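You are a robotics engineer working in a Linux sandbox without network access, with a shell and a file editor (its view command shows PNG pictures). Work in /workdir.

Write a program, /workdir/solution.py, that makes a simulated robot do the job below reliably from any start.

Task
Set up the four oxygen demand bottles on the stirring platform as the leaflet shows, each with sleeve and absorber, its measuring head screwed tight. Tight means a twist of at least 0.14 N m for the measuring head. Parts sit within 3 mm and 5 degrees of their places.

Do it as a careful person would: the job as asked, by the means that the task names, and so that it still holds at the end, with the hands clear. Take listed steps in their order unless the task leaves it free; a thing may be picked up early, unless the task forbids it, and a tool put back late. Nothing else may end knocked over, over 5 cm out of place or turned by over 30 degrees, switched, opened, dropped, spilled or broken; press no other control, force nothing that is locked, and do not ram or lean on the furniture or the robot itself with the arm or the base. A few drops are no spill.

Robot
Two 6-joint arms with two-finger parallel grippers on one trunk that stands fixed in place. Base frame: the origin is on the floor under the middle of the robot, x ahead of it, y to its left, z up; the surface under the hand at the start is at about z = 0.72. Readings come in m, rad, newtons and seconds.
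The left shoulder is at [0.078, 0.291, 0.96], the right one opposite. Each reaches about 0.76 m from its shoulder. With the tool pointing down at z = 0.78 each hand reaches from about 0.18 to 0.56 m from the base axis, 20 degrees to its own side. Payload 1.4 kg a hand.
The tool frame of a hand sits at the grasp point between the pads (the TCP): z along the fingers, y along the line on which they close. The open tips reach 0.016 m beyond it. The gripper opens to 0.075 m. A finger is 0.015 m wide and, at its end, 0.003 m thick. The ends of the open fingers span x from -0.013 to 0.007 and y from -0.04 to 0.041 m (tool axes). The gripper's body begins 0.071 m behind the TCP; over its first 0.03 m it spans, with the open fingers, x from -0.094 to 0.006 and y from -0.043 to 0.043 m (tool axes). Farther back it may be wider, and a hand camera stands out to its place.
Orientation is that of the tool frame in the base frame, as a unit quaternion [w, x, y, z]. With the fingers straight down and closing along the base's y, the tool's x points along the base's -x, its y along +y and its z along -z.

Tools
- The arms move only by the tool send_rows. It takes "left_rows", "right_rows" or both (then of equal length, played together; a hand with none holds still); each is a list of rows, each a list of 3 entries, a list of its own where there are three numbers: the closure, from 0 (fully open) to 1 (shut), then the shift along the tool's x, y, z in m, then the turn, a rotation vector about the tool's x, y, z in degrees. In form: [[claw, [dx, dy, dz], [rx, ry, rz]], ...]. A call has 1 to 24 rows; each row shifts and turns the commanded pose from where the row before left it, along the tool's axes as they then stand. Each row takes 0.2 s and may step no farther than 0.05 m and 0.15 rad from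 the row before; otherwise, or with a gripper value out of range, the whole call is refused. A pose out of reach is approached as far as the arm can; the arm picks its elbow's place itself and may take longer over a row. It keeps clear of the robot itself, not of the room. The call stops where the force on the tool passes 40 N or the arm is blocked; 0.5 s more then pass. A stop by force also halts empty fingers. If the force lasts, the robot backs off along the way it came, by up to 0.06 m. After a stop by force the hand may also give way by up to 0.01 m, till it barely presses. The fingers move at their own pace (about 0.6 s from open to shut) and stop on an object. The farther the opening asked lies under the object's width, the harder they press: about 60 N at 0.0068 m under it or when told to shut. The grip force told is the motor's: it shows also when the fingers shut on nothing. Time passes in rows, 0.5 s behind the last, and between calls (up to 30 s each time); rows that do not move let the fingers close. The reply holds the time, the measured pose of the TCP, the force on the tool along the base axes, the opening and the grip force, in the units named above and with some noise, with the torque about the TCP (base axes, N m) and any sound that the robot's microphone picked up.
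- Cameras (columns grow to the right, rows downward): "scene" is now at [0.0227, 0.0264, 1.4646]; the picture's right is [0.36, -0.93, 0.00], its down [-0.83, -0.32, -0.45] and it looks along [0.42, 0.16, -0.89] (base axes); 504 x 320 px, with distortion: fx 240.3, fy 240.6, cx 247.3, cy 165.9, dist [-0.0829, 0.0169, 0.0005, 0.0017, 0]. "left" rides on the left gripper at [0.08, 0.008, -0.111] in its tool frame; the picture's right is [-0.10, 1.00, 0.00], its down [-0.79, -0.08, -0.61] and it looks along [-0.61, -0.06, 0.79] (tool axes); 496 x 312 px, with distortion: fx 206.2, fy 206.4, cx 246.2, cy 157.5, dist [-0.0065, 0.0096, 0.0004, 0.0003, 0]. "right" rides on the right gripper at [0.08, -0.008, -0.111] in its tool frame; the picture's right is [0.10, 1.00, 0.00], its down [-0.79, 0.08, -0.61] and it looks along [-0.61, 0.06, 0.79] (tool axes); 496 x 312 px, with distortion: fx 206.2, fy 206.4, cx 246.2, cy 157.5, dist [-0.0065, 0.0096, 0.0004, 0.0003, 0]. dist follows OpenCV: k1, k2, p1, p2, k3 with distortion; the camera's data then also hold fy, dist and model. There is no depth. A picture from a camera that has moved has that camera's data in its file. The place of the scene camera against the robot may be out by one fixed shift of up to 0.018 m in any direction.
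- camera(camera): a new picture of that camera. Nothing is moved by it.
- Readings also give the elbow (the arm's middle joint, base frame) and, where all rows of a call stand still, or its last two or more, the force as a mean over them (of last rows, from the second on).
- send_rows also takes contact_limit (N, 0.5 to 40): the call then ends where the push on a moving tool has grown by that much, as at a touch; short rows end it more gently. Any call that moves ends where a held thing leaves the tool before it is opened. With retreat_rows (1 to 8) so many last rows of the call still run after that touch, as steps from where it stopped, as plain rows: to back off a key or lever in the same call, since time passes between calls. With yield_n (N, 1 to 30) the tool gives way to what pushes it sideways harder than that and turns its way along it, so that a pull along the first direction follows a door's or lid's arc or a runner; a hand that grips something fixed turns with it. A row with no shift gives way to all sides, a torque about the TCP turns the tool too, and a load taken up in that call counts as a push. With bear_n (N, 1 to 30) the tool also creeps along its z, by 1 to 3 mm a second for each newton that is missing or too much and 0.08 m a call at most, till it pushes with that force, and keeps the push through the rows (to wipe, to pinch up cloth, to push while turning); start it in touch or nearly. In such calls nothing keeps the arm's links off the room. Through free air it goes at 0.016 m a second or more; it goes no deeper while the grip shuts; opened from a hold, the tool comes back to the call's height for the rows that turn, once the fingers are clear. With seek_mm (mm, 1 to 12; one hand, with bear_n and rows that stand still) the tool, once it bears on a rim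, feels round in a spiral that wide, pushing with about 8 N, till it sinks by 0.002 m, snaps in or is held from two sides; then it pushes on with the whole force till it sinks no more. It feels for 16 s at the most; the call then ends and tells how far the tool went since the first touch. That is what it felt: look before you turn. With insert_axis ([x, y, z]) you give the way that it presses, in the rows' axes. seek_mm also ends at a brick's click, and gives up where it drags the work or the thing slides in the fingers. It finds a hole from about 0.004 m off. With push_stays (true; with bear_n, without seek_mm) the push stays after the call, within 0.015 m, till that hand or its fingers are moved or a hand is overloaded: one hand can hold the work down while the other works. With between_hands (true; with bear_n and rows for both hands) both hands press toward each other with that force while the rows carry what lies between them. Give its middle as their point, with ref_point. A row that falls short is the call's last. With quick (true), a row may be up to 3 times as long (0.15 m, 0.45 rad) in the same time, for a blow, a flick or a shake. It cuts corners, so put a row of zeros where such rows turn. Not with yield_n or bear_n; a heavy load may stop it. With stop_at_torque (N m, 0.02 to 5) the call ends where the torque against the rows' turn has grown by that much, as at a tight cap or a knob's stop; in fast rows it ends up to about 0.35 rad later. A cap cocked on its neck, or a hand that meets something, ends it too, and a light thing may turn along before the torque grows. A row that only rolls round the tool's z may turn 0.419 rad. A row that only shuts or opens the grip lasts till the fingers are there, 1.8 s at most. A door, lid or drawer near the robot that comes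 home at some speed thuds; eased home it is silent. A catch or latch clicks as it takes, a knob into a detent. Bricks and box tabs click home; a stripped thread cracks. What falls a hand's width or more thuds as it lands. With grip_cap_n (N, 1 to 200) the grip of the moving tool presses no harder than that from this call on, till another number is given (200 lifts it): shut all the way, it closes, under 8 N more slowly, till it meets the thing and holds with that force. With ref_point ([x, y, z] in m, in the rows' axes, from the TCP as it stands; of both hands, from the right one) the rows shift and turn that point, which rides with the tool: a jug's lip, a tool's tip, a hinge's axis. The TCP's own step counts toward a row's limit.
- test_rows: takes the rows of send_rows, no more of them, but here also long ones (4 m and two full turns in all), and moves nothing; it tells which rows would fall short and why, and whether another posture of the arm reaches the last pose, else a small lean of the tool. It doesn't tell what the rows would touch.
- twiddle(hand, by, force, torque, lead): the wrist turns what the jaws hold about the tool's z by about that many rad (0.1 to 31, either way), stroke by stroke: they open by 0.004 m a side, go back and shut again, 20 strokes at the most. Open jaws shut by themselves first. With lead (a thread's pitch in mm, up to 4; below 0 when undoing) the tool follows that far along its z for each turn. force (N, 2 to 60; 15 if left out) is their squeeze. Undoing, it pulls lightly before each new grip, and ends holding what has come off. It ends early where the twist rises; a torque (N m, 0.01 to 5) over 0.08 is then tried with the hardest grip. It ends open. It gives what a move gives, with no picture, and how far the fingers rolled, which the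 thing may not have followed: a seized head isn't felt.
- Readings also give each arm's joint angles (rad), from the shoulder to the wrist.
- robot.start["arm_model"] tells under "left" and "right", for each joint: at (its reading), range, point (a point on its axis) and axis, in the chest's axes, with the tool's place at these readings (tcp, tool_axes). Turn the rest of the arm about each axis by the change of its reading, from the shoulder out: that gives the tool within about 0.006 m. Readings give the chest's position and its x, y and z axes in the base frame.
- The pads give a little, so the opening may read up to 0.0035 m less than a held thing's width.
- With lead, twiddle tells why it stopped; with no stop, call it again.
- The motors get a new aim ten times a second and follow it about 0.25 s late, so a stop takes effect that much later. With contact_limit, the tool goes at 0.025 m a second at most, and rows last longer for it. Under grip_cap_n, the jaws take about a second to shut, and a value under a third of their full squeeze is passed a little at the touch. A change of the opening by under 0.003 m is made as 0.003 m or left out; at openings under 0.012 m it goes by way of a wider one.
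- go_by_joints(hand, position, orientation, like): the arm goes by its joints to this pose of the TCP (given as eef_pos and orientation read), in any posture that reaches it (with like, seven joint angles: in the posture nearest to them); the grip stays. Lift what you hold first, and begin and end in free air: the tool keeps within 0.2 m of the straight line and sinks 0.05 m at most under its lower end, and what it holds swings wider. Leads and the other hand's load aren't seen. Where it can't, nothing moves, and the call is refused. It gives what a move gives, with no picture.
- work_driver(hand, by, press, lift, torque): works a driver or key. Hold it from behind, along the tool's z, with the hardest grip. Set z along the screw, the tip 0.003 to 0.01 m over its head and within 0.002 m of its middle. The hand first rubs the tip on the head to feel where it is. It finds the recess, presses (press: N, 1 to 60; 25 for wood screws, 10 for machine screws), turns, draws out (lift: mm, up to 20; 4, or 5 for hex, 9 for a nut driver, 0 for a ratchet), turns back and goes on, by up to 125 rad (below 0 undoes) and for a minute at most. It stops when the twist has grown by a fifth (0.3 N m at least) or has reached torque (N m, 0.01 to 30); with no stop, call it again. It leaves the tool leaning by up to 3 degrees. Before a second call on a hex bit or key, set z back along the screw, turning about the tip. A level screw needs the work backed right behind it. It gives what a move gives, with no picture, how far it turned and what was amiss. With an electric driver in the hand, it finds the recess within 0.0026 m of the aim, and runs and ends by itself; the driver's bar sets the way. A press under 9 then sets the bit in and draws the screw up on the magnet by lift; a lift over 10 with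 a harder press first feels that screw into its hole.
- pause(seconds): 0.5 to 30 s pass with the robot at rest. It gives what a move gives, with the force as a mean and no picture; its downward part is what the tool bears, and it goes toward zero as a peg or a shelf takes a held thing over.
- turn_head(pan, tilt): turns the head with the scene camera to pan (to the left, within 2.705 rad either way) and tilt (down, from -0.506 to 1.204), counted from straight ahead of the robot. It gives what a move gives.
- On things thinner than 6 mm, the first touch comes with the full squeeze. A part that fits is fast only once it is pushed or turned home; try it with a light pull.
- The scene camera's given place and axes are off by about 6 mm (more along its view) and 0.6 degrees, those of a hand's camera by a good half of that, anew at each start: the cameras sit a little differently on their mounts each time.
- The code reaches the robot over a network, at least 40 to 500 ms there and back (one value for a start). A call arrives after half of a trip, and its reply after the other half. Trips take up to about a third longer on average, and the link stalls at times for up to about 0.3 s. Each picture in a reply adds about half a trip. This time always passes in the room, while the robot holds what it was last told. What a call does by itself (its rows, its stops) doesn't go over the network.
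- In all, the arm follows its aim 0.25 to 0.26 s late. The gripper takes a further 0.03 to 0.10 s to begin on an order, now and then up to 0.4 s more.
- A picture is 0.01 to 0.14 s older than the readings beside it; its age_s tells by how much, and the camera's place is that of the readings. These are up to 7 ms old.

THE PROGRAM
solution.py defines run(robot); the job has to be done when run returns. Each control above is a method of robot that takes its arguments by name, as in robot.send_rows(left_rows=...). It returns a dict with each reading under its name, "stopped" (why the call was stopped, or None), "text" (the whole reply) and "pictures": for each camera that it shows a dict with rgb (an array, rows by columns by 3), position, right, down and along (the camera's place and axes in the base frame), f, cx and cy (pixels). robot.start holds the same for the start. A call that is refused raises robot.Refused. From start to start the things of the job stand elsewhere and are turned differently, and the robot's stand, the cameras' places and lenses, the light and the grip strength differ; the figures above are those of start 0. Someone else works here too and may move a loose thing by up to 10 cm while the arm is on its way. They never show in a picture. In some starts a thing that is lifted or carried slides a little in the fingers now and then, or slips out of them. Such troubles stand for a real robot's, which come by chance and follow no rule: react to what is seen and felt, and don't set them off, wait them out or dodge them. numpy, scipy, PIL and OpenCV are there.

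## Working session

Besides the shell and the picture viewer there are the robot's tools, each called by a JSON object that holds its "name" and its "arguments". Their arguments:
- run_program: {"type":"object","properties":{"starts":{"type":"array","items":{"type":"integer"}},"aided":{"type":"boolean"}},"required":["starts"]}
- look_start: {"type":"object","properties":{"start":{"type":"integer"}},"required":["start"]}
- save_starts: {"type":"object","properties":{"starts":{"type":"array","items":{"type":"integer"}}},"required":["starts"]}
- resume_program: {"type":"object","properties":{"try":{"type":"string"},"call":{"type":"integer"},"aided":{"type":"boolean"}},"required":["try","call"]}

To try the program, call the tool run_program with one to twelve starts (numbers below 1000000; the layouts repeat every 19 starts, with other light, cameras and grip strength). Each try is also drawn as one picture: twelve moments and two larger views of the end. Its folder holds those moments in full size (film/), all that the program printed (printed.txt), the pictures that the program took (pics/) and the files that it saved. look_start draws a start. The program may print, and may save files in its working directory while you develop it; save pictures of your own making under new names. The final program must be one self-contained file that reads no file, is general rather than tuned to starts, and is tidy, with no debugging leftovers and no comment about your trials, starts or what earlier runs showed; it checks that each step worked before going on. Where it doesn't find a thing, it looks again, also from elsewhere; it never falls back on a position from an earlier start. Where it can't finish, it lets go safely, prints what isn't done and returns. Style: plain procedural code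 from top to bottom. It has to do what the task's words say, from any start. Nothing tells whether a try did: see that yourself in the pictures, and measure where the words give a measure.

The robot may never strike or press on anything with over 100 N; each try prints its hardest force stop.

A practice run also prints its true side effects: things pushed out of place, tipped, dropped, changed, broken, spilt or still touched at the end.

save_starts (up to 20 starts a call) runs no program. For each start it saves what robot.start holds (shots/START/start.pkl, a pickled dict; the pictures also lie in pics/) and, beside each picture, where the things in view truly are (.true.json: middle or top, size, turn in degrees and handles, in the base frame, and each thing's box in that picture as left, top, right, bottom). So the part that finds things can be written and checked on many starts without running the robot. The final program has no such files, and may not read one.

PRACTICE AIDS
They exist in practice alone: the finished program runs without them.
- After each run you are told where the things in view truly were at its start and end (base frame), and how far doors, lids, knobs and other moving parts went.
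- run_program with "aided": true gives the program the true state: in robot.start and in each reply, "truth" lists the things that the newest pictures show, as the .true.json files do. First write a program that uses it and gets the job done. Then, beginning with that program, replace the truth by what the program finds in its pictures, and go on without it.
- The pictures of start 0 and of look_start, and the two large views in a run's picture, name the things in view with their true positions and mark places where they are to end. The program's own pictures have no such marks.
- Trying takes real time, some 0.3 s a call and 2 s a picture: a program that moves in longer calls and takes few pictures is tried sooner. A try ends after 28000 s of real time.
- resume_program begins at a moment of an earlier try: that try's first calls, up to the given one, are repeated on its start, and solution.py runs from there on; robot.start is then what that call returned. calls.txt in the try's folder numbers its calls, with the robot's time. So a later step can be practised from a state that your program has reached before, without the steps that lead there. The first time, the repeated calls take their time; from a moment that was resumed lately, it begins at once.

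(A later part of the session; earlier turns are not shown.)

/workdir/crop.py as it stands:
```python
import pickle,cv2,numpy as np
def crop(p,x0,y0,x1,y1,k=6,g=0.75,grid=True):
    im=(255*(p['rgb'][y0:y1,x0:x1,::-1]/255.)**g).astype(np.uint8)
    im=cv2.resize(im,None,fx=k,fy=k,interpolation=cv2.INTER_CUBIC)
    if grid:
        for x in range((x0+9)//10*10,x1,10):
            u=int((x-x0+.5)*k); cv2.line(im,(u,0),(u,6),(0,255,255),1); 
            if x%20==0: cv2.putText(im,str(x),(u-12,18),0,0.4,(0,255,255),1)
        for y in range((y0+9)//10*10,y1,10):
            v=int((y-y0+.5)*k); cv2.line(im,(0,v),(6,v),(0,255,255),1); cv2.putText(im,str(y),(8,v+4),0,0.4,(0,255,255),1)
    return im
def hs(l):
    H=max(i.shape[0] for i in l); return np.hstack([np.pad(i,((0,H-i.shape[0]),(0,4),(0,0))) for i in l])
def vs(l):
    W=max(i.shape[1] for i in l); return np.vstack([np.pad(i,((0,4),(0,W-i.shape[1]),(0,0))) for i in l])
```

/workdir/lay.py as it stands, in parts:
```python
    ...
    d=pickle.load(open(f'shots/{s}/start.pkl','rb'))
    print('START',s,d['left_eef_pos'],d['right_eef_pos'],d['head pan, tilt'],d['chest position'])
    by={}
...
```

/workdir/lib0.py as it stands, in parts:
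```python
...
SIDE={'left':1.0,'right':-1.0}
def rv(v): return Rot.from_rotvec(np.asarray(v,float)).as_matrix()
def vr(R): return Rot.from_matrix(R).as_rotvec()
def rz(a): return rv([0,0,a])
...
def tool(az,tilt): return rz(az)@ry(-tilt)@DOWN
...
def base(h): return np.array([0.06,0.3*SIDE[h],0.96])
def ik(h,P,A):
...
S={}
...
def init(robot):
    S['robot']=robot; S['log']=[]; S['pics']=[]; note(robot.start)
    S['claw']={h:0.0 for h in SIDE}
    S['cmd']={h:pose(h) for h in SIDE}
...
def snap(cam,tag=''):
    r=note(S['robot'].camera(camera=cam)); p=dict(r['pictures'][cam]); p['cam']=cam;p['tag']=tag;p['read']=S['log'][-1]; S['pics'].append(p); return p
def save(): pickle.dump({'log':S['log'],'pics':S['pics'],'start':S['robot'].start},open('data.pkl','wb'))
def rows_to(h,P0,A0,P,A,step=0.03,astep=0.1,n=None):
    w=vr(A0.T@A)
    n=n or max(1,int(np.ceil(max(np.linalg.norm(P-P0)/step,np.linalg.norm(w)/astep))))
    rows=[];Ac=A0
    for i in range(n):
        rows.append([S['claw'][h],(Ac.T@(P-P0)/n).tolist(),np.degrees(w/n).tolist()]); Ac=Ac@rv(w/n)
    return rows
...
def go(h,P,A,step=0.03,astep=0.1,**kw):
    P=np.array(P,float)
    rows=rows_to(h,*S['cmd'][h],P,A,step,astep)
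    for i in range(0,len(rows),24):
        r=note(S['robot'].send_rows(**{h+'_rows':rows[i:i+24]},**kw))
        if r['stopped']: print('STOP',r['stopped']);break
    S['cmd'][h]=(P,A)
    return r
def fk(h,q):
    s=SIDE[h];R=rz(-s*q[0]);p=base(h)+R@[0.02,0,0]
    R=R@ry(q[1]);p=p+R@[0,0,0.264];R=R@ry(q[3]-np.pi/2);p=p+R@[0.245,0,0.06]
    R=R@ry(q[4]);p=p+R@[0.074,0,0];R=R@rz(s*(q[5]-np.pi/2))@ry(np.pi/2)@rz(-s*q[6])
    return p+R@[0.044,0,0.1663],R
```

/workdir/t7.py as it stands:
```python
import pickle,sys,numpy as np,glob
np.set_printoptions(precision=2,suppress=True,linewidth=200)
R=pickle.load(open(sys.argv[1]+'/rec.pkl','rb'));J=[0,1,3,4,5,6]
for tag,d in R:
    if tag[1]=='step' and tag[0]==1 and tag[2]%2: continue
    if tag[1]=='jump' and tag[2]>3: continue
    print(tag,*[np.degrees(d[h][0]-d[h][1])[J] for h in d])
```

```bash
cd /workdir && python3 t7.py runs/006_start3
```

```text
(0, 'step', 0) [ 0.29  0.95 -1.02 -0.39  0.27  0.29] [-0.57  0.09 -0.21  0.01 -0.13 -0.8 ]
(0, 'step', 1) [ 0.3   0.68 -0.49 -0.09  0.29  0.3 ] [-0.39  0.16  0.09  0.14  0.12 -0.5 ]
(0, 'step', 2) [ 0.2   0.69 -0.19  0.04  0.42  0.49] [-0.32  0.35  0.33  0.21  0.07 -0.2 ]
(0, 'step', 3) [0.33 0.65 0.11 0.11 0.37 0.33] [-0.07  0.25  0.63  0.11 -0.03 -0.07]
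(0, 'step', 4) [0.23 0.78 0.01 0.12 0.21 0.4 ] [-0.    0.26  0.3   0.24 -0.01  0.11]
(0, 'step', 5) [0.53 0.85 0.02 0.25 0.51 0.7 ] [0.18 0.56 0.31 0.31 0.29 0.3 ]
(0, 'step', 6) [0.42 0.8  0.1  0.15 0.3  0.71] [0.08 0.46 0.38 0.15 0.18 0.31]
(0, 'step', 7) [0.5  0.36 0.11 0.11 0.48 0.38] [ 0.09  0.3   0.22  0.05  0.2  -0.02]
(0, 'step', 8) [0.39 0.49 0.12 0.12 0.38 0.39] [0.22 0.2  0.52 0.12 0.1  0.11]
(0, 'step', 7) [ 0.09  0.19 -0.18 -0.18  0.08  0.09] [-0.08 -0.1   0.22 -0.06 -0.09 -0.19]
(0, 'step', 6) [ 0.02 -0.11 -0.42 -0.25 -0.1  -0.09] [-0.21 -0.34 -0.19 -0.08 -0.39 -0.38]
(0, 'step', 5) [-0.22 -0.3  -0.49 -0.26 -0.4  -0.39] [-0.22 -0.64 -0.2  -0.15 -0.29  0.01]
(0, 'step', 4) [-0.12 -0.43 -0.62 -0.28 -0.19 -0.18] [-0.18 -0.83  0.13 -0.28 -0.19 -0.12]
(0, 'step', 3) [-0.42 -0.61 -0.52 -0.58 -0.49 -0.48] [-0.42 -0.84 -0.   -0.58 -0.49 -0.42]
(0, 'step', 2) [-0.2  -0.34 -0.82 -0.3  -0.1   0.03] [-0.2  -0.91  0.1  -0.59 -0.33 -0.37]
(0, 'step', 1) [-0.27 -0.12 -0.77 -0.09 -0.4  -0.27] [-0.5  -0.93 -0.09 -0.26 -0.69 -0.67]
(0, 'step', 0) [-0.4  -0.02 -1.02  0.01 -0.18 -0.52] [-0.4  -0.94  0.13 -0.56 -0.41 -0.11]
(0, 'step', -1) [-0.47 -0.21 -0.92 -0.06 -0.48 -0.59] [-0.19 -0.84 -0.17 -0.4  -0.2  -0.19]
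(0, 'step', -2) [-0.31 -0.34 -0.59 -0.07 -0.21 -0.2 ] [-0.2  -0.85  0.27 -0.59 -0.5  -0.31]
(0, 'step', -3) [-0.38 -0.52 -0.48 -0.26 -0.51 -0.38] [ 0.02 -0.75  0.09 -0.37 -0.28 -0.38]
(0, 'step', -4) [-0.11 -0.71 -0.38 -0.39 -0.29 -0.28] [-0.11 -0.71 -0.21 -0.5  -0.29 -0.28]
(0, 'step', -5) [-0.18 -0.61 -0.68 -0.05 -0.48 -0.12] [-0.3  -0.61 -0.4  -0.57 -0.42 -0.12]
(0, 'step', -6) [-0.08 -0.74 -0.12 -0.3  -0.21 -0.31] [-0.31 -0.51 -0.3  -0.47 -0.61 -0.2 ]
(0, 'step', -7) [-0.09 -0.75 -0.08 -0.25 -0.22 -0.09] [-0.09 -0.63 -0.19 -0.6  -0.28 -0.38]
(0, 'step', -8) [-0.22 -0.71 -0.32 -0.15 -0.52 -0.28] [-0.11 -0.42 -0.32 -0.27 -0.41 -0.22]
(0, 'step', -7) [-0.09 -0.35 -0.08  0.32 -0.28 -0.09] [ 0.02 -0.12 -0.02  0.03 -0.22  0.08]
(0, 'step', -6) [ 0.09 -0.11  0.22  0.45  0.08  0.21] [0.21 0.18 0.22 0.22 0.08 0.32]
(0, 'step', -5) [ 0.22  0.19 -0.22  0.63 -0.02  0.39] [0.28 0.25 0.52 0.   0.21 0.1 ]
(0, 'step', -4) [0.29 0.38 0.02 0.25 0.11 0.58] [0.4  0.55 0.19 0.3  0.51 0.29]
(0, 'step', -3) [0.19 0.28 0.09 0.32 0.18 0.3 ] [0.07 0.57 0.49 0.03 0.18 0.42]
(0, 'step', -2) [0.32 0.46 0.22 0.5  0.42 0.49] [ 0.2   0.35  0.27 -0.3   0.42  0.09]
(0, 'step', -1) [0.39 0.65 0.   0.63 0.61 0.67] [ 0.1   0.48  0.29 -0.    0.32  0.22]
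(0, 'step', 0) [ 0.11  0.66 -0.21  0.53  0.22  0.17] [0.17 0.38 0.13 0.13 0.22 0.11]
(0, 'jump', 0) [ 0.15 -0.14 -0.43  0.18  0.38  0.43] [ 0.12  0.55  0.19 -0.37  0.21 -0.49]
(0, 'dither', 0) [ 0.03  0.14 -0.43  0.35  0.26  0.25] [ 0.    0.04 -0.21 -0.14 -0.07 -0.09]
(0, 'jump', 1) [ 0.23 -0.23  0.07 -0.16 -0.21  0.  ] [-0.41  0.43 -0.96  0.58  0.09  0.15]
(0, 'dither', 1) [ 0.    0.28 -0.74  0.13  0.19  0.12] [-0.13  0.03 -0.33 -0.05 -0.2  -0.08]
(0, 'jump', 2) [-0.17  1.09 -1.12  0.04  0.19  0.5 ] [ 0.16 -0.6   0.72 -0.16 -0.53 -0.54]
(0, 'dither', 2) [ 0.17  0.35 -0.43  0.16  0.3   0.1 ] [-0.24 -0.2   0.43 -0.44 -0.13 -0.31]
(0, 'jump', 3) [-0.14 -0.39 -0.43  0.53 -0.21 -0.29] [ 0.01  0.72  0.32 -0.26 -0.44 -0.42]
(0, 'dither', 3) [ 0.09  0.02 -0.72  0.64  0.31  0.23] [-0.04 -0.37  0.2  -0.26 -0.04 -0.08]
(0, 'dither', 4) [-0.03 -0.04 -0.    0.15  0.1   0.08] [-0.08 -0.03  0.3  -0.4  -0.15  0.03]
(0, 'dither', 5) [0.12 0.08 0.11 0.01 0.09 0.08] [-0.2   0.05 -0.04  0.   -0.07 -0.06]
(0, 'dither', 6) [ 0.23  0.23 -0.55  0.36  0.22  0.39] [-0.25 -0.07 -0.3   0.18  0.02 -0.11]
(0, 'dither', 7) [-0.22 -0.05 -0.48  0.25 -0.09 -0.02] [-0.02 -0.08  0.24 -0.15 -0.13 -0.11]
(1, 'step', 0) [-0.17  0.73 -0.52 -0.51 -0.18  0.4 ] [ 0.    0.38  0.28 -1.37  0.1   0.4 ]
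(1, 'step', 2) [0.2  0.7  0.08 0.09 0.19 0.31] [ 0.31  0.7  -0.03  0.2   0.3   0.49]
(1, 'step', 4) [0.23 0.61 0.28 0.29 0.27 0.23] [ 0.28  0.49  0.05 -0.    0.5   0.28]
(1, 'step', 6) [ 0.2   1.04 -0.21  0.31  0.3   0.2 ] [0.42 0.52 0.59 0.03 0.41 0.42]
(1, 'step', 8) [ 0.22  1.01 -0.12  0.34  0.38  0.28] [ 0.22  0.49  0.56 -0.18  0.21  0.28]
(1, 'step', 6) [-0.21  0.41 -0.72 -0.09 -0.22 -0.21] [-0.21 -0.11 -0.09 -0.49 -0.27 -0.21]
(1, 'step', 4) [-0.18 -0.19 -0.41 -0.46 -0.19 -0.4 ] [-0.4  -0.6   0.05 -0.57 -0.47 -0.18]
(1, 'step', 2) [-0.2  -0.57 -0.61  0.09 -0.33 -0.37] [-0.32 -0.91 -0.15 -0.89 -0.33 -0.09]
(1, 'step', 0) [-0.17 -0.42 -0.8   0.12 -0.3  -0.29] [-0.17 -0.76 -0.63 -0.57 -0.18 -0.17]
(1, 'step', -2) [-0.2  -0.68 -1.    0.09 -0.21 -0.43] [-0.31 -0.91 -0.14 -0.48 -0.5  -0.2 ]
(1, 'step', -4) [-0.28 -0.82 -0.23 -0.17 -0.29 -0.4 ] [-0.4  -0.99 -0.11 -0.17 -0.7  -0.28]
(1, 'step', -6) [-0.31 -0.79 -0.31  0.04 -0.38 -0.42] [-0.42 -0.79 -0.6  -0.37 -0.38 -0.08]
(1, 'step', -8) [-0.28 -0.99  0.   -0.56 -0.41 -0.39] [-0.11 -0.59 -1.2  -0.11 -0.29 -0.22]
(1, 'step', -6) [ 0.09 -0.39  0.26  0.21  0.19  0.09] [ 0.21  0.01 -0.43  0.21  0.02  0.32]
(1, 'step', -4) [ 0.12  0.21 -0.23  0.12  0.11  0.29] [ 0.18  0.5   0.29 -0.28 -0.01  0.18]
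(1, 'step', -2) [-0.03  0.7   0.37  0.43  0.02  0.37] [ 0.2   0.7  -0.03  0.03  0.08  0.37]
(1, 'step', 0) [0.17 0.9  0.17 0.52 0.39 0.29] [0.11 0.61 0.4  0.12 0.1  0.17]
(1, 'jump', 0) [ 0.15 -0.02 -0.45  0.05  0.38  0.31] [ 0.12  0.5   0.86 -0.78  0.16 -0.49]
(1, 'dither', 0) [-0.03  0.38 -0.96  0.68  0.04 -0.15] [ 0.   -0.25  0.52 -0.67 -0.19  0.14]
(1, 'jump', 1) [ 0.23  0.   -0.07 -0.11 -0.09 -0.11] [-0.19  0.26 -0.17 -0.18  0.32  0.2 ]
(1, 'dither', 1) [ 0.    0.   -0.07 -0.11  0.08  0.12] [-0.19 -0.08  0.23 -0.18 -0.2   0.15]
(1, 'jump', 2) [ 0.05  0.93 -0.68 -0.25  0.47  0.22] [ 0.16 -0.82  0.59 -0.28 -0.53 -0.2 ]
(1, 'dither', 2) [-0.06  0.01 -0.45  0.03 -0.1   0.1 ] [-0.07 -0.25  0.19 -0.28 -0.01 -0.14]
(1, 'jump', 3) [-0.14 -0.95  0.64  0.23 -0.03 -0.35] [-0.04  0.84  0.07 -0.45 -0.67 -0.31]
(1, 'dither', 3) [ 0.09 -0.15  0.01 -0.    0.31  0.05] [-0.04 -0.53  0.76 -0.67 -0.04  0.09]
(1, 'dither', 4) [-0.03  0.02 -0.59  0.31 -0.01 -0.03] [-0.08 -0.31  0.17 -0.41 -0.04  0.03]
(1, 'dither', 5) [-0.17 -0.09 -0.48  0.12 -0.31 -0.09] [-0.14 -0.17  0.23 -0.58 -0.01  0.05]
(1, 'dither', 6) [-0.05  0.06 -0.17  0.07  0.1  -0.07] [-0.13 -0.13  0.38 -0.58 -0.1   0.11]
(1, 'dither', 7) [ 0.07  0.12 -0.67  0.29  0.31  0.04] [-0.02 -0.13 -0.06 -0.16  0.16  0.12]
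```

```bash
cd /workdir && cat > lib1.py <<'E'
J=[0,1,3,4,5,6]
CAL={'left':np.r_[np.radians([-0.4,0.1,0.1,-0.4,-2.1,3.5]),.0016,-.0002,-.004,.0012,.0076,-.0023],
     'right':np.r_[np.radians([-0.2,0.1,0.1,-2.4,-0.6,-0.6]),.0015,.0002,-.0028,-.0085,-.0006,.0014]}
FRIC=np.radians([0.25,0.6,0,0.35,0.3,0.3,0.3])
def to_true(h,q):
    c=CAL[h];q=np.array(q,float);q[J]+=c[:6];P,A=fk(h,q);return P+A@c[6:9]+c[9:12],A
def to_read(h,P,A):
    c=CAL[h];q,m=ik(h,P-A@c[6:9]-c[9:12],A);q[J]-=c[:6];return q
def joints(h):
    r=S['m'];return ik(h,np.array(r[h+'_eef_pos']),fk(h,r[h+'_joint angles'])[1])[0]
def here(h): return to_true(h,joints(h))
def note(r):
    S['r']=r
    if 'time_s' in r: S['m']=r
    S['log'].append({k:v for k,v in r.items() if k not in('pictures','arm_model')})
    ex=[l for l in r['text'].split('\n') if not any(l.startswith(k) for k in ['time_s','left_','right_','chest','head pan','taken']) and 'allow a turn' not in l and 'bottle' not in l]
    if ex: print('   >>',ex)
    return r
def send(h,poses,**kw):
    rows=[]
    for P,A in poses: rows+=rows_to(h,*S['cmd'][h],P,A,0.045,0.14); S['cmd'][h]=(P,A)
    for i in range(0,len(rows),24):
        r=note(S['robot'].send_rows(**{h+'_rows':rows[i:i+24]},**kw))
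        if r['stopped']: print('STOP',r['stopped']);break
    return r
def line(h,P,A,step=0.025,astep=0.08,**kw):
    P0,A0=here(h);w=vr(A0.T@A);P=np.array(P,float);n=max(1,int(np.ceil(max(np.linalg.norm(P-P0)/step,np.linalg.norm(w)/astep))))
    qs=[joints(h)]+[to_read(h,P0+(P-P0)*i/n,A0@rv(w*i/n)) for i in range(1,n+1)]
    out=[]
    for a,b in zip(qs,qs[1:]): out.append(fk(h,b+FRIC*np.clip((b-a)*n/0.004,-1,1)))
    return send(h,out,**kw)
def settle(h,P,A,tol=0.0008,tolz=0.0012,n=6):
    es=[]
    for i in range(n):
        Pm,Am=here(h);e=P-Pm;es.append((e*1e3).round(1).tolist())
        if np.hypot(e[0],e[1])<tol and abs(e[2])<tolz or i==n-1: break
        Pc,Ac=S['cmd'][h];send(h,[(Pc+e,rv(0.5*vr(A@Am.T))@Ac)])
    print('   settle',es)
def st(h,tag):
    r=S['m'];P,A=here(h)
    print(tag,h,'call',len(S['log'])-1,'t',r['time_s'],'P',P,'F',r[h+'_ft_force'],'T',r[h+'_wrist_torque'],'op',r[h+'_opening'],r[h+'_grasp_force'])
def claw(h,c,**kw):
    S['claw'][h]=c;note(S['robot'].send_rows(**{h+'_rows':[[c,[0,0,0],[0,0,0]]]},**kw))
def azim(h,p): b=base(h); return np.arctan2(p[1]-b[1],p[0]-b[0])
def tr(near,rad=0.07,cam='scene'):
    snap(cam)
    for t in S['r'].get('truth',[]):
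        if np.hypot(t['centre'][0]-near[0],t['centre'][1]-near[1])<rad or 'plat' in t['name']: print('     T',t['name'][-7:],t['centre'],'yaw',t['yaw'],'tilt',t['tilt'],t['foot_top_z'],{k:v for k,v in t.items() if k not in('name','centre','yaw','tilt','size','foot_top_z')})
UP=np.array([0,0,1.])
def tcp_for(p,ztip,tilt,az):
    A=tool(az,tilt);c=np.array([0.0067*np.sin(tilt)-0.002*np.cos(tilt),0,0.012])
    low=0.016*np.cos(tilt)+0.0067*np.sin(tilt)
    P=np.array([p[0],p[1],0])-A@c;P[2]=ztip+low;return P,A
def transfer(h,src,ztip,dst,dz,tilt,pre,depth,zs=0.95,cap=30,opn=0.0):
    tilt=np.radians(tilt);P,A=tcp_for(src,ztip,tilt,azim(h,src));S['claw'][h]=opn
    line(h,[P[0],P[1],zs],A);line(h,P+UP*0.03,A);settle(h,P+UP*0.03,A,0.002,0.002);snap(h,'prepick')
    line(h,P,A,0.01);settle(h,P,A);snap(h,'atpick');claw(h,1,grip_cap_n=cap);st(h,'grip')
    line(h,P+UP*0.035,A,0.008);line(h,[P[0],P[1],zs],A);st(h,'lift');snap(h,'held')
    P,A=tcp_for(dst,ztip+dz,tilt,azim(h,dst))
    line(h,[P[0],P[1],zs],A);line(h,P+UP*pre,A,0.015);settle(h,P+UP*pre,A);snap(h,'preplace');tr(dst);st(h,'pre')
    for d in depth:
        line(h,P+UP*d,A,0.004);st(h,f'down{d} err {((here(h)[0]-P-UP*d)*1e3).round(1)}')
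    snap(h,'placed');tr(dst)
    return P,A
E
cat > e4.py <<'E'
def run(robot):
    init(robot)
    go('right',[0.15,-0.58,1.0],tool(-0.8,0))
    ring=[np.array([0.521,0.054,0.748])+rz(np.radians(-91))@[x*0.088,0,0] for x in(-1.5,-.5,.5,1.5)]
    h='left';R=ring[1]
    P,A=transfer(h,[0.476,0.333],0.72+0.107,R,0.028,30,0.025,[0.012,0.005,0.0],zs=0.98)
    claw(h,0.3);line(h,P+UP*0.05,A,0.01);tr(R)
    P,A=transfer(h,[0.363,0.016],0.72+0.039,R,0.028+0.125-0.034,30,0.04,[0.028,0.015,0.005,0.0],zs=0.96,cap=20,opn=0.3)
    claw(h,0.5);line(h,P+UP*0.04,A,0.01);tr(R);snap(h,'after')
    P,A=transfer(h,[0.400,-0.059],0.777-0.012,R,0.748+0.137-0.727,30,0.006,[-0.004,-0.012,-0.025,-0.035],zs=0.98,cap=15,opn=0.5)
    claw(h,0.6);line(h,P+UP*0.0,A,0.01);tr(R);snap(h,'after')
    line(h,P+UP*0.05,A);go('left',[0.15,0.58,1.0],tool(0.8,0));S['claw'][h]=0
    h='right'
    P,A=transfer(h,[0.396,-0.297],0.72+0.027,R,0.028+0.125,42,0.035,[0.015,0.005,0.0,-0.004],zs=0.99,cap=40)
    save()
E
cat lib0.py lib1.py e4.py > solution.py
```

```text
(no output)
```

{"name": "run_program", "arguments": {"starts": [3], "aided": true}}

```text
start 3: the program ran to its end; ended at 143 s after 124 calls; force stops 0; side effects: bod head0 is still touched; picture: runs/007_start3/film.png
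truly, at the start (base frame, m): stirring platform middle [0.521, 0.054, 0.741], turned -91.0 degrees; oxygen demand bottle middle [0.694, 0.385, 0.782], turned -129.0 degrees; rubber sleeve middle [0.363, 0.016, 0.743], turned -117.0 degrees; absorber capsule middle [0.4, -0.059, 0.752], turned -109.0 degrees; oxygen demand bottle middle [0.476, 0.333, 0.782], turned 84.0 degrees; rubber sleeve middle [0.545, 0.458, 0.743], turned -144.0 degrees; absorber capsule middle [0.386, -0.099, 0.752], turned -109.0 degrees; oxygen demand bottle middle [0.46, 0.432, 0.782], turned 119.0 degrees; rubber sleeve middle [0.422, 0.01, 0.743], turned 90.0 degrees; absorber capsule middle [0.372, -0.138, 0.752], turned -109.0 degrees; oxygen demand bottle middle [0.66, 0.127, 0.782], turned 75.0 degrees; rubber sleeve middle [0.298, -0.102, 0.743], turned 77.0 degrees; absorber capsule middle [0.359, -0.178, 0.752], turned -109.0 degrees; measuring head middle [0.396, -0.297, 0.747], turned 153.0 degrees; measuring head middle [0.542, -0.209, 0.747], turned 75.0 degrees; measuring head middle [0.716, -0.278, 0.747], turned 68.0 degrees
truly, at the end (base frame, m): stirring platform middle [0.521, 0.054, 0.741], turned -91.0 degrees; oxygen demand bottle middle [0.694, 0.385, 0.782], turned -129.0 degrees; rubber sleeve middle [0.409, 0.1, 0.733], turned 56.0 degrees; absorber capsule middle [0.411, 0.16, 0.726], turned -155.0 degrees; oxygen demand bottle middle [0.555, 0.079, 0.794], turned 57.0 degrees; rubber sleeve middle [0.545, 0.458, 0.743], turned -144.0 degrees; absorber capsule middle [0.386, -0.098, 0.752], turned -109.0 degrees; oxygen demand bottle middle [0.46, 0.432, 0.782], turned 119.0 degrees; rubber sleeve middle [0.422, 0.01, 0.743], turned 90.0 degrees; absorber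 capsule middle [0.372, -0.138, 0.752], turned -109.0 degrees; oxygen demand bottle middle [0.66, 0.127, 0.782], turned 75.0 degrees; rubber sleeve middle [0.298, -0.102, 0.743], turned 77.0 degrees; absorber capsule middle [0.359, -0.177, 0.752], turned -109.0 degrees; measuring head middle [0.517, 0.093, 0.885], turned -167.0 degrees; measuring head middle [0.598, -0.383, 0.747], turned 13.0 degrees; measuring head middle [0.542, -0.209, 0.747], turned 75.0 degrees
9439] F [0.2, 0.3, -0.4] T [-0.01, -0.03, 0.01] op 0.0108 20.4
down-0.004 err [-2.   0.9 -2. ] left call 86 t 96.5 P [0.5155 0.1008 0.9342] F [8.2, -3.8, 2.4] T [-0.04, 0.07, 0.0] op 0.0108 20.6
down-0.012 err [-0.9  1.  -0. ] left call 87 t 97.5 P [0.5167 0.1008 0.9282] F [-1.3, 0.3, -0.1] T [0.01, 0.03, 0.04] op 0.0108 20.2
down-0.025 err [-1.5  0.3  0.7] left call 88 t 99.0 P [0.516  0.1001 0.9159] F [0.0, 0.1, 2.2] T [0.03, 0.05, 0.04] op 0.0108 20.5
down-0.035 err [-2.5  1.1  0.3] left call 89 t 100.3 P [0.5151 0.1009 0.9055] F [1.2, -0.8, 2.2] T [0.01, 0.08, 0.02] op 0.0108 20.6
     T latform [0.521, 0.054, 0.741] yaw -91.0 tilt 0 [0.72, 0.762] {}
     T capsule [0.518, 0.098, 0.879] yaw -83.0 tilt 0 [0.854, 0.904] {}
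     T  bottle [0.555, 0.079, 0.794] yaw 57.0 tilt 70 [0.741, 0.846] {}
     T latform [0.521, 0.054, 0.741] yaw -91.0 tilt 0 [0.72, 0.762] {}
     T  bottle [0.555, 0.079, 0.794] yaw 57.0 tilt 70 [0.741, 0.846] {}
   settle [[1.2, -1.0, 1.3]]
   settle [[2.4, -0.5, 2.0], [1.7, 0.5, 1.5], [0.9, 1.2, 1.2], [-0.2, 0.4, 0.6]]
grip right call 106 t 122.2 P [ 0.3903 -0.298   0.7627] F [1.4, 0.0, -0.2] T [0.0, 0.02, -0.03] op 0.0514 35.9
lift right call 108 t 126.2 P [ 0.3842 -0.2962  0.9859] F [-0.7, -0.2, -2.9] T [0.01, -0.06, 0.04] op 0.0514 36.2
   settle [[4.5, 4.4, 11.9], [-3.0, -2.5, -17.6], [1.6, 0.1, 12.8], [-1.4, -0.7, -6.3], [2.6, 1.1, 11.8], [-2.5, -2.0, -16.3]]
     T latform [0.521, 0.054, 0.741] yaw -91.0 tilt 0 [0.72, 0.762] {}
     T  bottle [0.555, 0.079, 0.794] yaw 57.0 tilt 70 [0.741, 0.846] {}
     T ng head [0.524, 0.099, 0.949] yaw -167.0 tilt 1 [0.922, 0.977] {}
pre right call 118 t 136.1 P [0.5198 0.0962 0.9677] F [-5.4, -4.1, -1.7] T [0.03, -0.05, 0.0] op 0.0512 35.4
down0.015 err [ -2.8  -1.8 -10.3] right call 119 t 139.2 P [0.5146 0.0924 0.9211] F [5.2, 4.7, 0.9] T [-0.02, 0.0, 0.02] op 0.0512 36.3
down0.005 err [ -3.4  -1.9 -10.7] right call 120 t 140.2 P [0.5139 0.0923 0.9107] F [9.4, 8.5, 0.8] T [-0.07, 0.09, 0.04] op 0.0512 36.2
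down0.0 err [-2.4 -3.5 -8.3] right call 121 t 141.4 P [0.5149 0.0907 0.908 ] F [-1.7, -1.6, -2.6] T [0.0, 0.01, -0.03] op 0.0512 35.8
down-0.004 err [-4.7 -2.2 -8.7] right call 122 t 142.5 P [0.5126 0.092  0.9036] F [-3.1, -1.9, -2.7] T [-0.01, -0.02, -0.05] op 0.0512 35.9
     T latform [0.521, 0.054, 0.741] yaw -91.0 tilt 0 [0.72, 0.762] {}
     T  bottle [0.555, 0.079, 0.794] yaw 57.0 tilt 70 [0.741, 0.846] {}
     T ng head [0.517, 0.093, 0.885] yaw -167.0 tilt 2 [0.856, 0.913] {}
```

```bash
cd /workdir; cut -c1-200 runs/007_start3/printed.txt | grep -v latform | head -95
```

```text
   settle [[-0.7, 0.2, -1.1]]
   settle [[0.6, -0.5, 0.6]]
grip left call 7 t 12.3 P [0.4707 0.3332 0.8435] F [-0.4, 0.1, 0.9] T [-0.06, 0.07, -0.02] op 0.0307 31.1
lift left call 9 t 15.6 P [0.4656 0.3326 0.9706] F [-0.6, 1.7, -4.3] T [0.09, -0.09, 0.01] op 0.0307 30.6
   settle [[7.2, -3.4, 9.0], [1.5, -1.3, 5.4], [0.8, -0.6, 4.9], [-0.1, 0.8, 3.9], [-0.5, -0.1, 0.8]]
     T  bottle [0.522, 0.098, 0.832] yaw 56.0 tilt 1 [0.769, 0.895] {}
pre left call 18 t 23.9 P [0.518  0.0999 0.8964] F [5.6, -3.3, -1.9] T [0.04, 0.03, 0.01] op 0.0307 30.7
down0.012 err [ 0.7 -1.9  1.1] left call 19 t 25.9 P [0.5182 0.0979 0.8853] F [1.2, -0.9, 2.9] T [0.06, 0.19, 0.0] op 0.0305 29.8
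down0.005 err [ 6.4 -3.3  5.9] left call 20 t 27.2 P [0.524  0.0966 0.8831] F [-0.2, 0.4, 2.5] T [-0.09, 0.11, -0.04] op 0.0304 28.8
down0.0 err [ 6.5 -4.  10.5] left call 21 t 28.6 P [0.5241 0.0959 0.8827] F [0.5, 0.4, 3.3] T [-0.07, 0.17, -0.03] op 0.0304 28.9
     T  bottle [0.522, 0.097, 0.821] yaw 51.0 tilt 9 [0.754, 0.888] {}
     T  bottle [0.555, 0.079, 0.794] yaw 57.0 tilt 70 [0.741, 0.846] {}
   settle [[2.0, -0.2, -2.0], [2.1, -1.1, 2.2], [0.7, -1.6, 2.8], [-1.4, 0.3, 0.1]]
   settle [[2.2, -1.1, -0.6], [1.2, 0.1, 1.3], [0.8, -0.2, 1.2], [0.7, -0.3, 1.2], [0.6, -0.6, 1.0], [0.3, -0.6, 0.8]]
grip left call 40 t 48.1 P [0.3601 0.0198 0.7757] F [-3.5, 3.0, 1.3] T [-0.06, -0.09, 0.04] op 0.0134 19.7
lift left call 42 t 51.9 P [0.3584 0.0229 0.9581] F [-1.4, 2.9, -2.8] T [-0.06, -0.05, -0.02] op 0.0132 18.9
   settle [[1.7, -1.1, 0.4], [2.3, -0.8, 3.6], [0.0, 0.6, 1.6], [-1.5, 1.3, -1.9], [-1.8, 0.5, -1.3], [0.2, -0.0, 2.0]]
     T  sleeve [0.521, 0.098, 0.902] yaw -96.0 tilt 0 [0.879, 0.925] {}
     T  bottle [0.555, 0.079, 0.794] yaw 57.0 tilt 70 [0.741, 0.846] {}
pre left call 52 t 59.9 P [0.5173 0.0999 0.9332] F [-1.0, 0.6, -0.4] T [-0.03, -0.03, -0.03] op 0.0132 18.6
down0.028 err [-0.8  0.9  0.2] left call 53 t 61.7 P [0.5168 0.1007 0.9234] F [2.9, -0.8, 1.2] T [0.07, 0.07, 0.0] op 0.0132 18.7
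down0.015 err [-0.6  1.5  1. ] left call 54 t 63.1 P [0.5169 0.1013 0.9112] F [-0.5, 0.5, 0.9] T [0.02, 0.01, 0.02] op 0.0132 19.6
down0.005 err [-1.8  0.8 -1. ] left call 55 t 64.4 P [0.5157 0.1006 0.8992] F [3.4, -0.7, 1.5] T [0.02, 0.1, 0.01] op 0.0132 19.0
down0.0 err [-0.9  1.6  1. ] left call 56 t 65.5 P [0.5167 0.1014 0.8962] F [0.0, -0.3, 1.4] T [-0.01, 0.02, -0.03] op 0.0132 18.8
     T  sleeve [0.521, 0.098, 0.865] yaw -96.0 tilt 0 [0.842, 0.888] {}
     T  bottle [0.555, 0.079, 0.794] yaw 57.0 tilt 70 [0.741, 0.846] {}
     T  bottle [0.555, 0.079, 0.794] yaw 57.0 tilt 70 [0.741, 0.846] {}
   settle [[1.0, -1.5, -1.4]]
   settle [[1.2, -1.2, -2.0], [1.3, -0.8, 1.7], [1.2, -0.8, 1.8], [-0.4, 0.2, 1.6], [0.5, 0.6, 0.6], [-0.1, -0.2, 0.8]]
grip left call 73 t 83.0 P [ 0.3973 -0.0557  0.7813] F [-1.6, 1.5, 0.1] T [-0.02, -0.06, 0.04] op 0.0109 20.7
lift left call 75 t 86.7 P [ 0.3963 -0.055   0.9782] F [-5.4, 6.7, -3.3] T [-0.04, -0.08, -0.01] op 0.0109 20.4
   settle [[1.4, -0.0, 0.9], [0.2, -1.4, 2.4], [0.1, -1.3, 1.0], [-2.0, 0.9, -0.5], [-0.1, 0.3, 2.2], [0.1, 0.3, 2.3]]
     T capsule [0.521, 0.097, 0.917] yaw -83.0 tilt 0 [0.892, 0.942] {}
     T  bottle [0.555, 0.079, 0.794] yaw 57.0 tilt 70 [0.741, 0.846] {}
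pre left call 85 t 94.9 P [0.5174 0.0995 0.9439] F [0.2, 0.3, -0.4] T [-0.01, -0.03, 0.01] op 0.0108 20.4
down-0.004 err [-2.   0.9 -2. ] left call 86 t 96.5 P [0.5155 0.1008 0.9342] F [8.2, -3.8, 2.4] T [-0.04, 0.07, 0.0] op 0.0108 20.6
down-0.012 err [-0.9  1.  -0. ] left call 87 t 97.5 P [0.5167 0.1008 0.9282] F [-1.3, 0.3, -0.1] T [0.01, 0.03, 0.04] op 0.0108 20.2
down-0.025 err [-1.5  0.3  0.7] left call 88 t 99.0 P [0.516  0.1001 0.9159] F [0.0, 0.1, 2.2] T [0.03, 0.05, 0.04] op 0.0108 20.5
down-0.035 err [-2.5  1.1  0.3] left call 89 t 100.3 P [0.5151 0.1009 0.9055] F [1.2, -0.8, 2.2] T [0.01, 0.08, 0.02] op 0.0108 20.6
     T capsule [0.518, 0.098, 0.879] yaw -83.0 tilt 0 [0.854, 0.904] {}
     T  bottle [0.555, 0.079, 0.794] yaw 57.0 tilt 70 [0.741, 0.846] {}
     T  bottle [0.555, 0.079, 0.794] yaw 57.0 tilt 70 [0.741, 0.846] {}
   settle [[1.2, -1.0, 1.3]]
   settle [[2.4, -0.5, 2.0], [1.7, 0.5, 1.5], [0.9, 1.2, 1.2], [-0.2, 0.4, 0.6]]
grip right call 106 t 122.2 P [ 0.3903 -0.298   0.7627] F [1.4, 0.0, -0.2] T [0.0, 0.02, -0.03] op 0.0514 35.9
lift right call 108 t 126.2 P [ 0.3842 -0.2962  0.9859] F [-0.7, -0.2, -2.9] T [0.01, -0.06, 0.04] op 0.0514 36.2
   settle [[4.5, 4.4, 11.9], [-3.0, -2.5, -17.6], [1.6, 0.1, 12.8], [-1.4, -0.7, -6.3], [2.6, 1.1, 11.8], [-2.5, -2.0, -16.3]]
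     T  bottle [0.555, 0.079, 0.794] yaw 57.0 tilt 70 [0.741, 0.846] {}
     T ng head [0.524, 0.099, 0.949] yaw -167.0 tilt 1 [0.922, 0.977] {}
pre right call 118 t 136.1 P [0.5198 0.0962 0.9677] F [-5.4, -4.1, -1.7] T [0.03, -0.05, 0.0] op 0.0512 35.4
down0.015 err [ -2.8  -1.8 -10.3] right call 119 t 139.2 P [0.5146 0.0924 0.9211] F [5.2, 4.7, 0.9] T [-0.02, 0.0, 0.02] op 0.0512 36.3
down0.005 err [ -3.4  -1.9 -10.7] right call 120 t 140.2 P [0.5139 0.0923 0.9107] F [9.4, 8.5, 0.8] T [-0.07, 0.09, 0.04] op 0.0512 36.2
down0.0 err [-2.4 -3.5 -8.3] right call 121 t 141.4 P [0.5149 0.0907 0.908 ] F [-1.7, -1.6, -2.6] T [0.0, 0.01, -0.03] op 0.0512 35.8
down-0.004 err [-4.7 -2.2 -8.7] right call 122 t 142.5 P [0.5126 0.092  0.9036] F [-3.1, -1.9, -2.7] T [-0.01, -0.02, -0.05] op 0.0512 35.9
     T  bottle [0.555, 0.079, 0.794] yaw 57.0 tilt 70 [0.741, 0.846] {}
     T ng head [0.517, 0.093, 0.885] yaw -167.0 tilt 2 [0.856, 0.913] {}
```

```bash
cd /workdir && cat > t8.py <<'E'
from crop import *; from lib0 import *
D=pickle.load(open('runs/007_start3/data.pkl','rb'));P=[p for p in D['pics'] if p['cam']!='scene']
print([(i,p['tag']) for i,p in enumerate(P)])
ims=[p['rgb'][:,100:400,::-1].copy() for p in P]
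for i,im in enumerate(ims): cv2.putText(im,P[i]['tag'],(5,20),0,0.6,(0,255,255),2)
sel=[1,2,3,4,7,8,9,10,13,14,15,18,19,20,21]
cv2.imwrite('v/a.png',vs([hs([ims[i] for i in sel[k:k+5]]) for k in(0,5,10)]))
for i in range(108,123):
    r=D['log'][i]
    if 'time_s' in r: print(i,r['right_eef_pos'],r['right_joint angles'],r['right_ft_force'])
for i in range(9,23):
    r=D['log'][i]
    if 'time_s' in r: print(i,r['left_eef_pos'],r['left_joint angles'],r['left_ft_force'],r['left_wrist_torque'])
E
python3 t8.py
```

```text
[(0, 'prepick'), (1, 'atpick'), (2, 'held'), (3, 'preplace'), (4, 'placed'), (5, 'prepick'), (6, 'atpick'), (7, 'held'), (8, 'preplace'), (9, 'placed'), (10, 'after'), (11, 'prepick'), (12, 'atpick'), (13, 'held'), (14, 'preplace'), (15, 'placed'), (16, 'after'), (17, 'prepick'), (18, 'atpick'), (19, 'held'), (20, 'preplace'), (21, 'placed')]
108 [0.3871, -0.296, 0.9795] [0.017, -0.23, 0.0, 2.131, 0.565, 1.583, 0.014] [-0.7, -0.2, -2.9]
110 [0.5118, 0.0842, 0.9683] [0.707, 1.052, 0.0, 0.372, 1.068, 1.576, 0.002] [-2.4, -2.1, -1.4]
111 [0.5166, 0.0872, 0.9337] [0.703, 0.97, 0.0, 0.675, 0.838, 1.573, 0.003] [3.1, 1.8, -0.1]
112 [0.5243, 0.0943, 0.9628] [0.703, 0.995, 0.0, 0.539, 0.888, 1.573, 0.003] [-7.4, -5.5, -2.7]
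113 [0.5196, 0.0916, 0.9327] [0.707, 0.97, 0.0, 0.688, 0.805, 1.576, 0.003] [1.5, 0.1, -1.9]
114 [0.5226, 0.0925, 0.9516] [0.703, 0.983, 0.0, 0.599, 0.859, 1.573, 0.005] [7.0, 5.5, 1.8]
115 [0.5186, 0.0906, 0.9337] [0.707, 0.97, 0.0, 0.681, 0.815, 1.576, 0.005] [-2.6, -2.5, -3.0]
116 [0.5237, 0.0938, 0.9616] [0.705, 0.997, 0.0, 0.539, 0.894, 1.574, 0.003] [-5.4, -4.1, -1.7]
119 [0.5184, 0.0899, 0.9152] [0.705, 0.955, 0.0, 0.782, 0.735, 1.574, 0.005] [5.2, 4.7, 0.9]
120 [0.5178, 0.0898, 0.9048] [0.707, 0.948, 0.0, 0.838, 0.686, 1.574, 0.005] [9.4, 8.5, 0.8]
121 [0.5188, 0.0882, 0.9022] [0.703, 0.949, 0.0, 0.846, 0.679, 1.578, 0.003] [-1.7, -1.6, -2.6]
122 [0.5165, 0.0895, 0.8978] [0.707, 0.946, 0.0, 0.866, 0.665, 1.574, 0.003] [-3.1, -1.9, -2.7]
9 [0.466, 0.3313, 0.9711] [-0.054, 0.244, 0.0, 1.613, 0.806, 1.618, -0.044] [-0.6, 1.7, -4.3] [0.09, -0.09, 0.01]
11 [0.514, 0.099, 0.9731] [0.435, 0.623, 0.0, 1.061, 0.976, 1.609, -0.051] [-5.1, 2.7, -4.5] [-0.02, -0.04, 0.03]
12 [0.5135, 0.0998, 0.8889] [0.436, 0.634, 0.0, 1.381, 0.644, 1.62, -0.045] [0.8, -0.6, -0.6] [0.03, 0.05, 0.0]
13 [0.5192, 0.0976, 0.8925] [0.435, 0.648, 0.0, 1.346, 0.658, 1.618, -0.045] [-5.6, 3.5, -2.7] [-0.02, -0.07, 0.03]
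14 [0.5199, 0.0969, 0.893] [0.435, 0.648, 0.0, 1.346, 0.654, 1.618, -0.045] [-2.6, 1.5, -3.5] [-0.03, -0.04, 0.02]
15 [0.5208, 0.0955, 0.894] [0.436, 0.646, 0.0, 1.346, 0.649, 1.618, -0.045] [3.6, -2.1, -0.9] [0.05, 0.05, -0.02]
16 [0.5212, 0.0964, 0.8971] [0.435, 0.639, 0.0, 1.346, 0.648, 1.616, -0.045] [5.6, -3.3, -1.9] [0.04, 0.03, 0.01]
19 [0.5215, 0.0943, 0.886] [0.436, 0.641, 0.0, 1.393, 0.588, 1.609, -0.047] [1.2, -0.9, 2.9] [0.06, 0.19, 0.0]
20 [0.5273, 0.0929, 0.8839] [0.435, 0.641, 0.0, 1.412, 0.538, 1.613, -0.049] [-0.2, 0.4, 2.5] [-0.09, 0.11, -0.04]
21 [0.5274, 0.0922, 0.8835] [0.436, 0.635, 0.0, 1.426, 0.52, 1.613, -0.045] [0.5, 0.4, 3.3] [-0.07, 0.17, -0.03]
```

View /workdir/v/a.png

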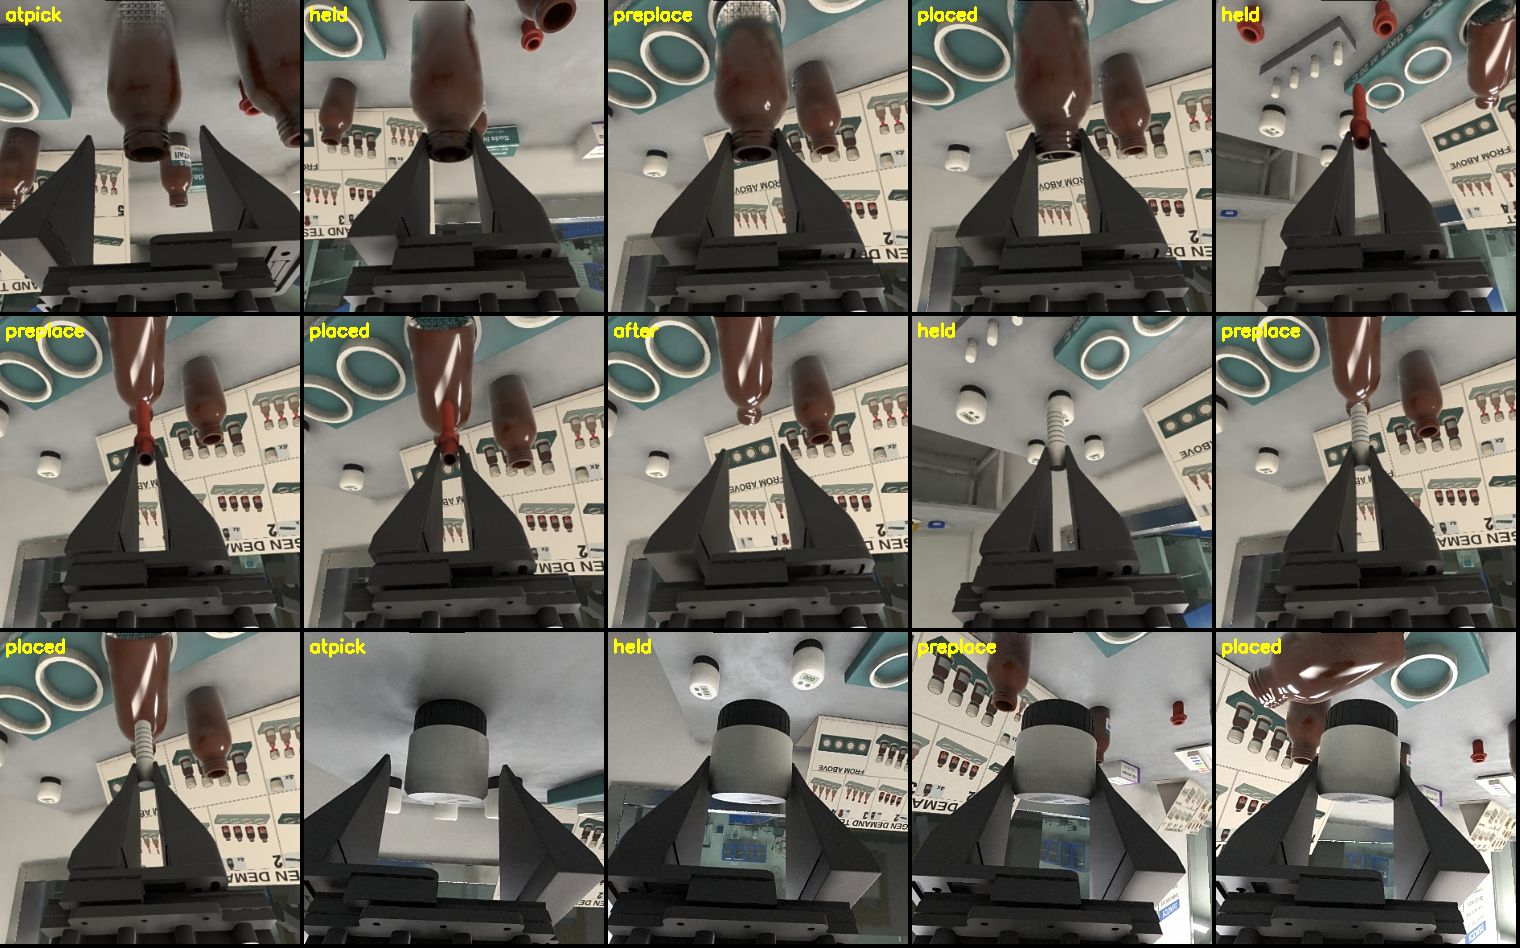

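```bash
cd /workdir && cat > t9.py <<'E'
from lib0 import *
J=[0,1,3,4,5,6]
def jac(h,q):
    P,A=fk(h,q);o=[]
    for j in J:
        d=np.array(q,float);d[j]+=1e-5;P2,A2=fk(h,d);o.append(np.r_[P2-P,vr(A2@A.T)]/1e-5)
    return np.array(o).T
D=pickle.load(open('runs/004_start3/data.pkl','rb'));P=D['pics']
rd=[D['log'][i-1] for i,r in enumerate(D['log']) if 'taken' in r]
X=[];Y=[]
for i,p in enumerate(P[:39]):
    if 'cmd' not in p: continue
    h=p['cam'];r=rd[i];q=np.array(r[h+'_joint angles']);qc=ik(h,*p['cmd'])[0]
    X.append((qc-q)[J]);Y.append(-jac(h,q).T@np.r_[r[h+'_ft_force'],r[h+'_wrist_torque']])
X=np.array(X);Y=np.array(Y)
for j in range(6):
    k=np.polyfit(X[:,j],Y[:,j],1);print(j,k,np.corrcoef(X[:,j],Y[:,j])[0,1],Y[:,j].std(),abs(Y[:,j]).max())
print(np.hstack([np.degrees(X),Y]).round(2)[::2])
R=pickle.load(open('runs/006_start3/rec.pkl','rb'))
for h in SIDE:
  for n in (0,1):
    X=np.array([(d[h][0]-d[h][1])[J] for t,d in R if t[0]==n]);Y=np.array([-jac(h,d[h][1]).T[:,:3]@d[h][4] for t,d in R if t[0]==n])
    print(h,n,[ (np.polyfit(X[:,j],Y[:,j],1).round(2).tolist(),np.corrcoef(X[:,j],Y[:,j])[0,1].round(2)) for j in range(5)])
E
python3 t9.py
```

```text
0 [0.4085 0.0528] 0.006298489532612865 0.25194535466003853 0.691563220921854
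1 [-2.9242  0.4094] -0.05814534758955453 0.655861698756666 1.2300762020214078
2 [56.9926  0.126 ] 0.47734182819305493 1.3603667021578856 3.02065729531663
3 [-24.7203  -0.0449] -0.20820718230464533 1.0487552363425163 2.3429384021308315
4 [ 4.2061 -0.0088] 0.12618009429620916 0.11382958401155926 0.31690944789634706
5 [-5.6083 -0.003 ] -0.3587374507720135 0.07658865267703933 0.20943551919251982
[[ 0.4   0.14 -0.34 -0.16 -0.01  0.52 -0.18 -0.43 -0.97 -0.6   0.07  0.02]
 [-0.32 -0.9   0.39 -0.31 -0.13  0.3  -0.09  0.25  0.73  0.57  0.09 -0.06]
 [-0.36 -0.92  0.74 -0.64 -0.01  0.63 -0.13  0.51  1.47  1.08  0.23 -0.19]
 [-0.09 -0.42  0.5  -0.74 -0.01  0.17 -0.02  0.61  1.79  1.08  0.06 -0.03]
 [-0.04  1.   -0.06 -0.22  0.1   0.29 -0.02  1.2   1.07  0.43  0.04 -0.04]
 [-0.02  0.32  0.72 -0.45  0.22  0.4   0.43  0.5  -0.29 -0.47 -0.15  0.04]
 [ 0.24  0.73 -0.06  0.22  0.22  0.4   0.09  0.91  1.08  0.49 -0.01  0.04]
 [-0.06  1.32  0.35 -1.16 -0.13  0.11 -0.04  0.97  0.57  0.31  0.02 -0.03]
 [ 0.19  1.01  0.02 -0.51  0.5   0.17 -0.35  1.09  0.7   0.34  0.17 -0.08]
 [-0.41  1.26  0.29 -1.08 -0.13 -0.17  0.02  0.67 -0.08 -0.36 -0.   -0.03]
 [-0.24  0.91 -0.94  0.12 -0.13 -0.57  0.29 -1.03 -2.44 -2.03 -0.07  0.04]
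 [-0.3  -0.54 -0.37  0.32 -0.01  0.2   0.04  1.05  2.34  1.81  0.13 -0.21]
 [ 0.16 -0.89  0.28 -0.11 -0.41 -0.11  0.08  0.65  1.57  1.04 -0.05 -0.05]
 [-0.42  0.32 -0.61  0.54 -0.18 -0.11  0.04 -1.23 -2.93 -2.34  0.01  0.05]
 [ 0.15 -0.77  1.21 -0.73  0.1  -0.11 -0.11  0.84  1.12  0.7   0.01 -0.06]
 [-0.15  0.2   0.69 -0.77 -0.01  0.11  0.02  0.45  0.29 -0.03  0.02 -0.03]
 [-0.16  0.67  0.45 -1.05 -0.01 -0.11  0.01  0.68  0.45  0.25  0.03 -0.02]]
left 0 [([27.13, -0.02], np.float64(0.56)), ([12.15, -0.14], np.float64(0.27)), ([49.61, 0.1], np.float64(0.41)), ([-9.13, -0.09], np.float64(-0.09)), ([-11.01, 0.01], np.float64(-0.57))]
left 1 [([41.92, 0.0], np.float64(0.49)), ([39.05, -0.35], np.float64(0.59)), ([57.48, -0.17], np.float64(0.39)), ([22.24, -0.29], np.float64(0.16)), ([-11.7, 0.01], np.float64(-0.58))]
right 0 [([32.41, 0.01], np.float64(0.54)), ([20.1, -0.03], np.float64(0.4)), ([57.93, -0.22], np.float64(0.38)), ([-27.89, -0.14], np.float64(-0.23)), ([-9.6, 0.0], np.float64(-0.43))]
right 1 [([37.98, 0.0], np.float64(0.42)), ([25.94, -0.16], np.float64(0.42)), ([46.51, -0.29], np.float64(0.29)), ([-10.75, -0.2], np.float64(-0.08)), ([-8.57, -0.01], np.float64(-0.42))]
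```

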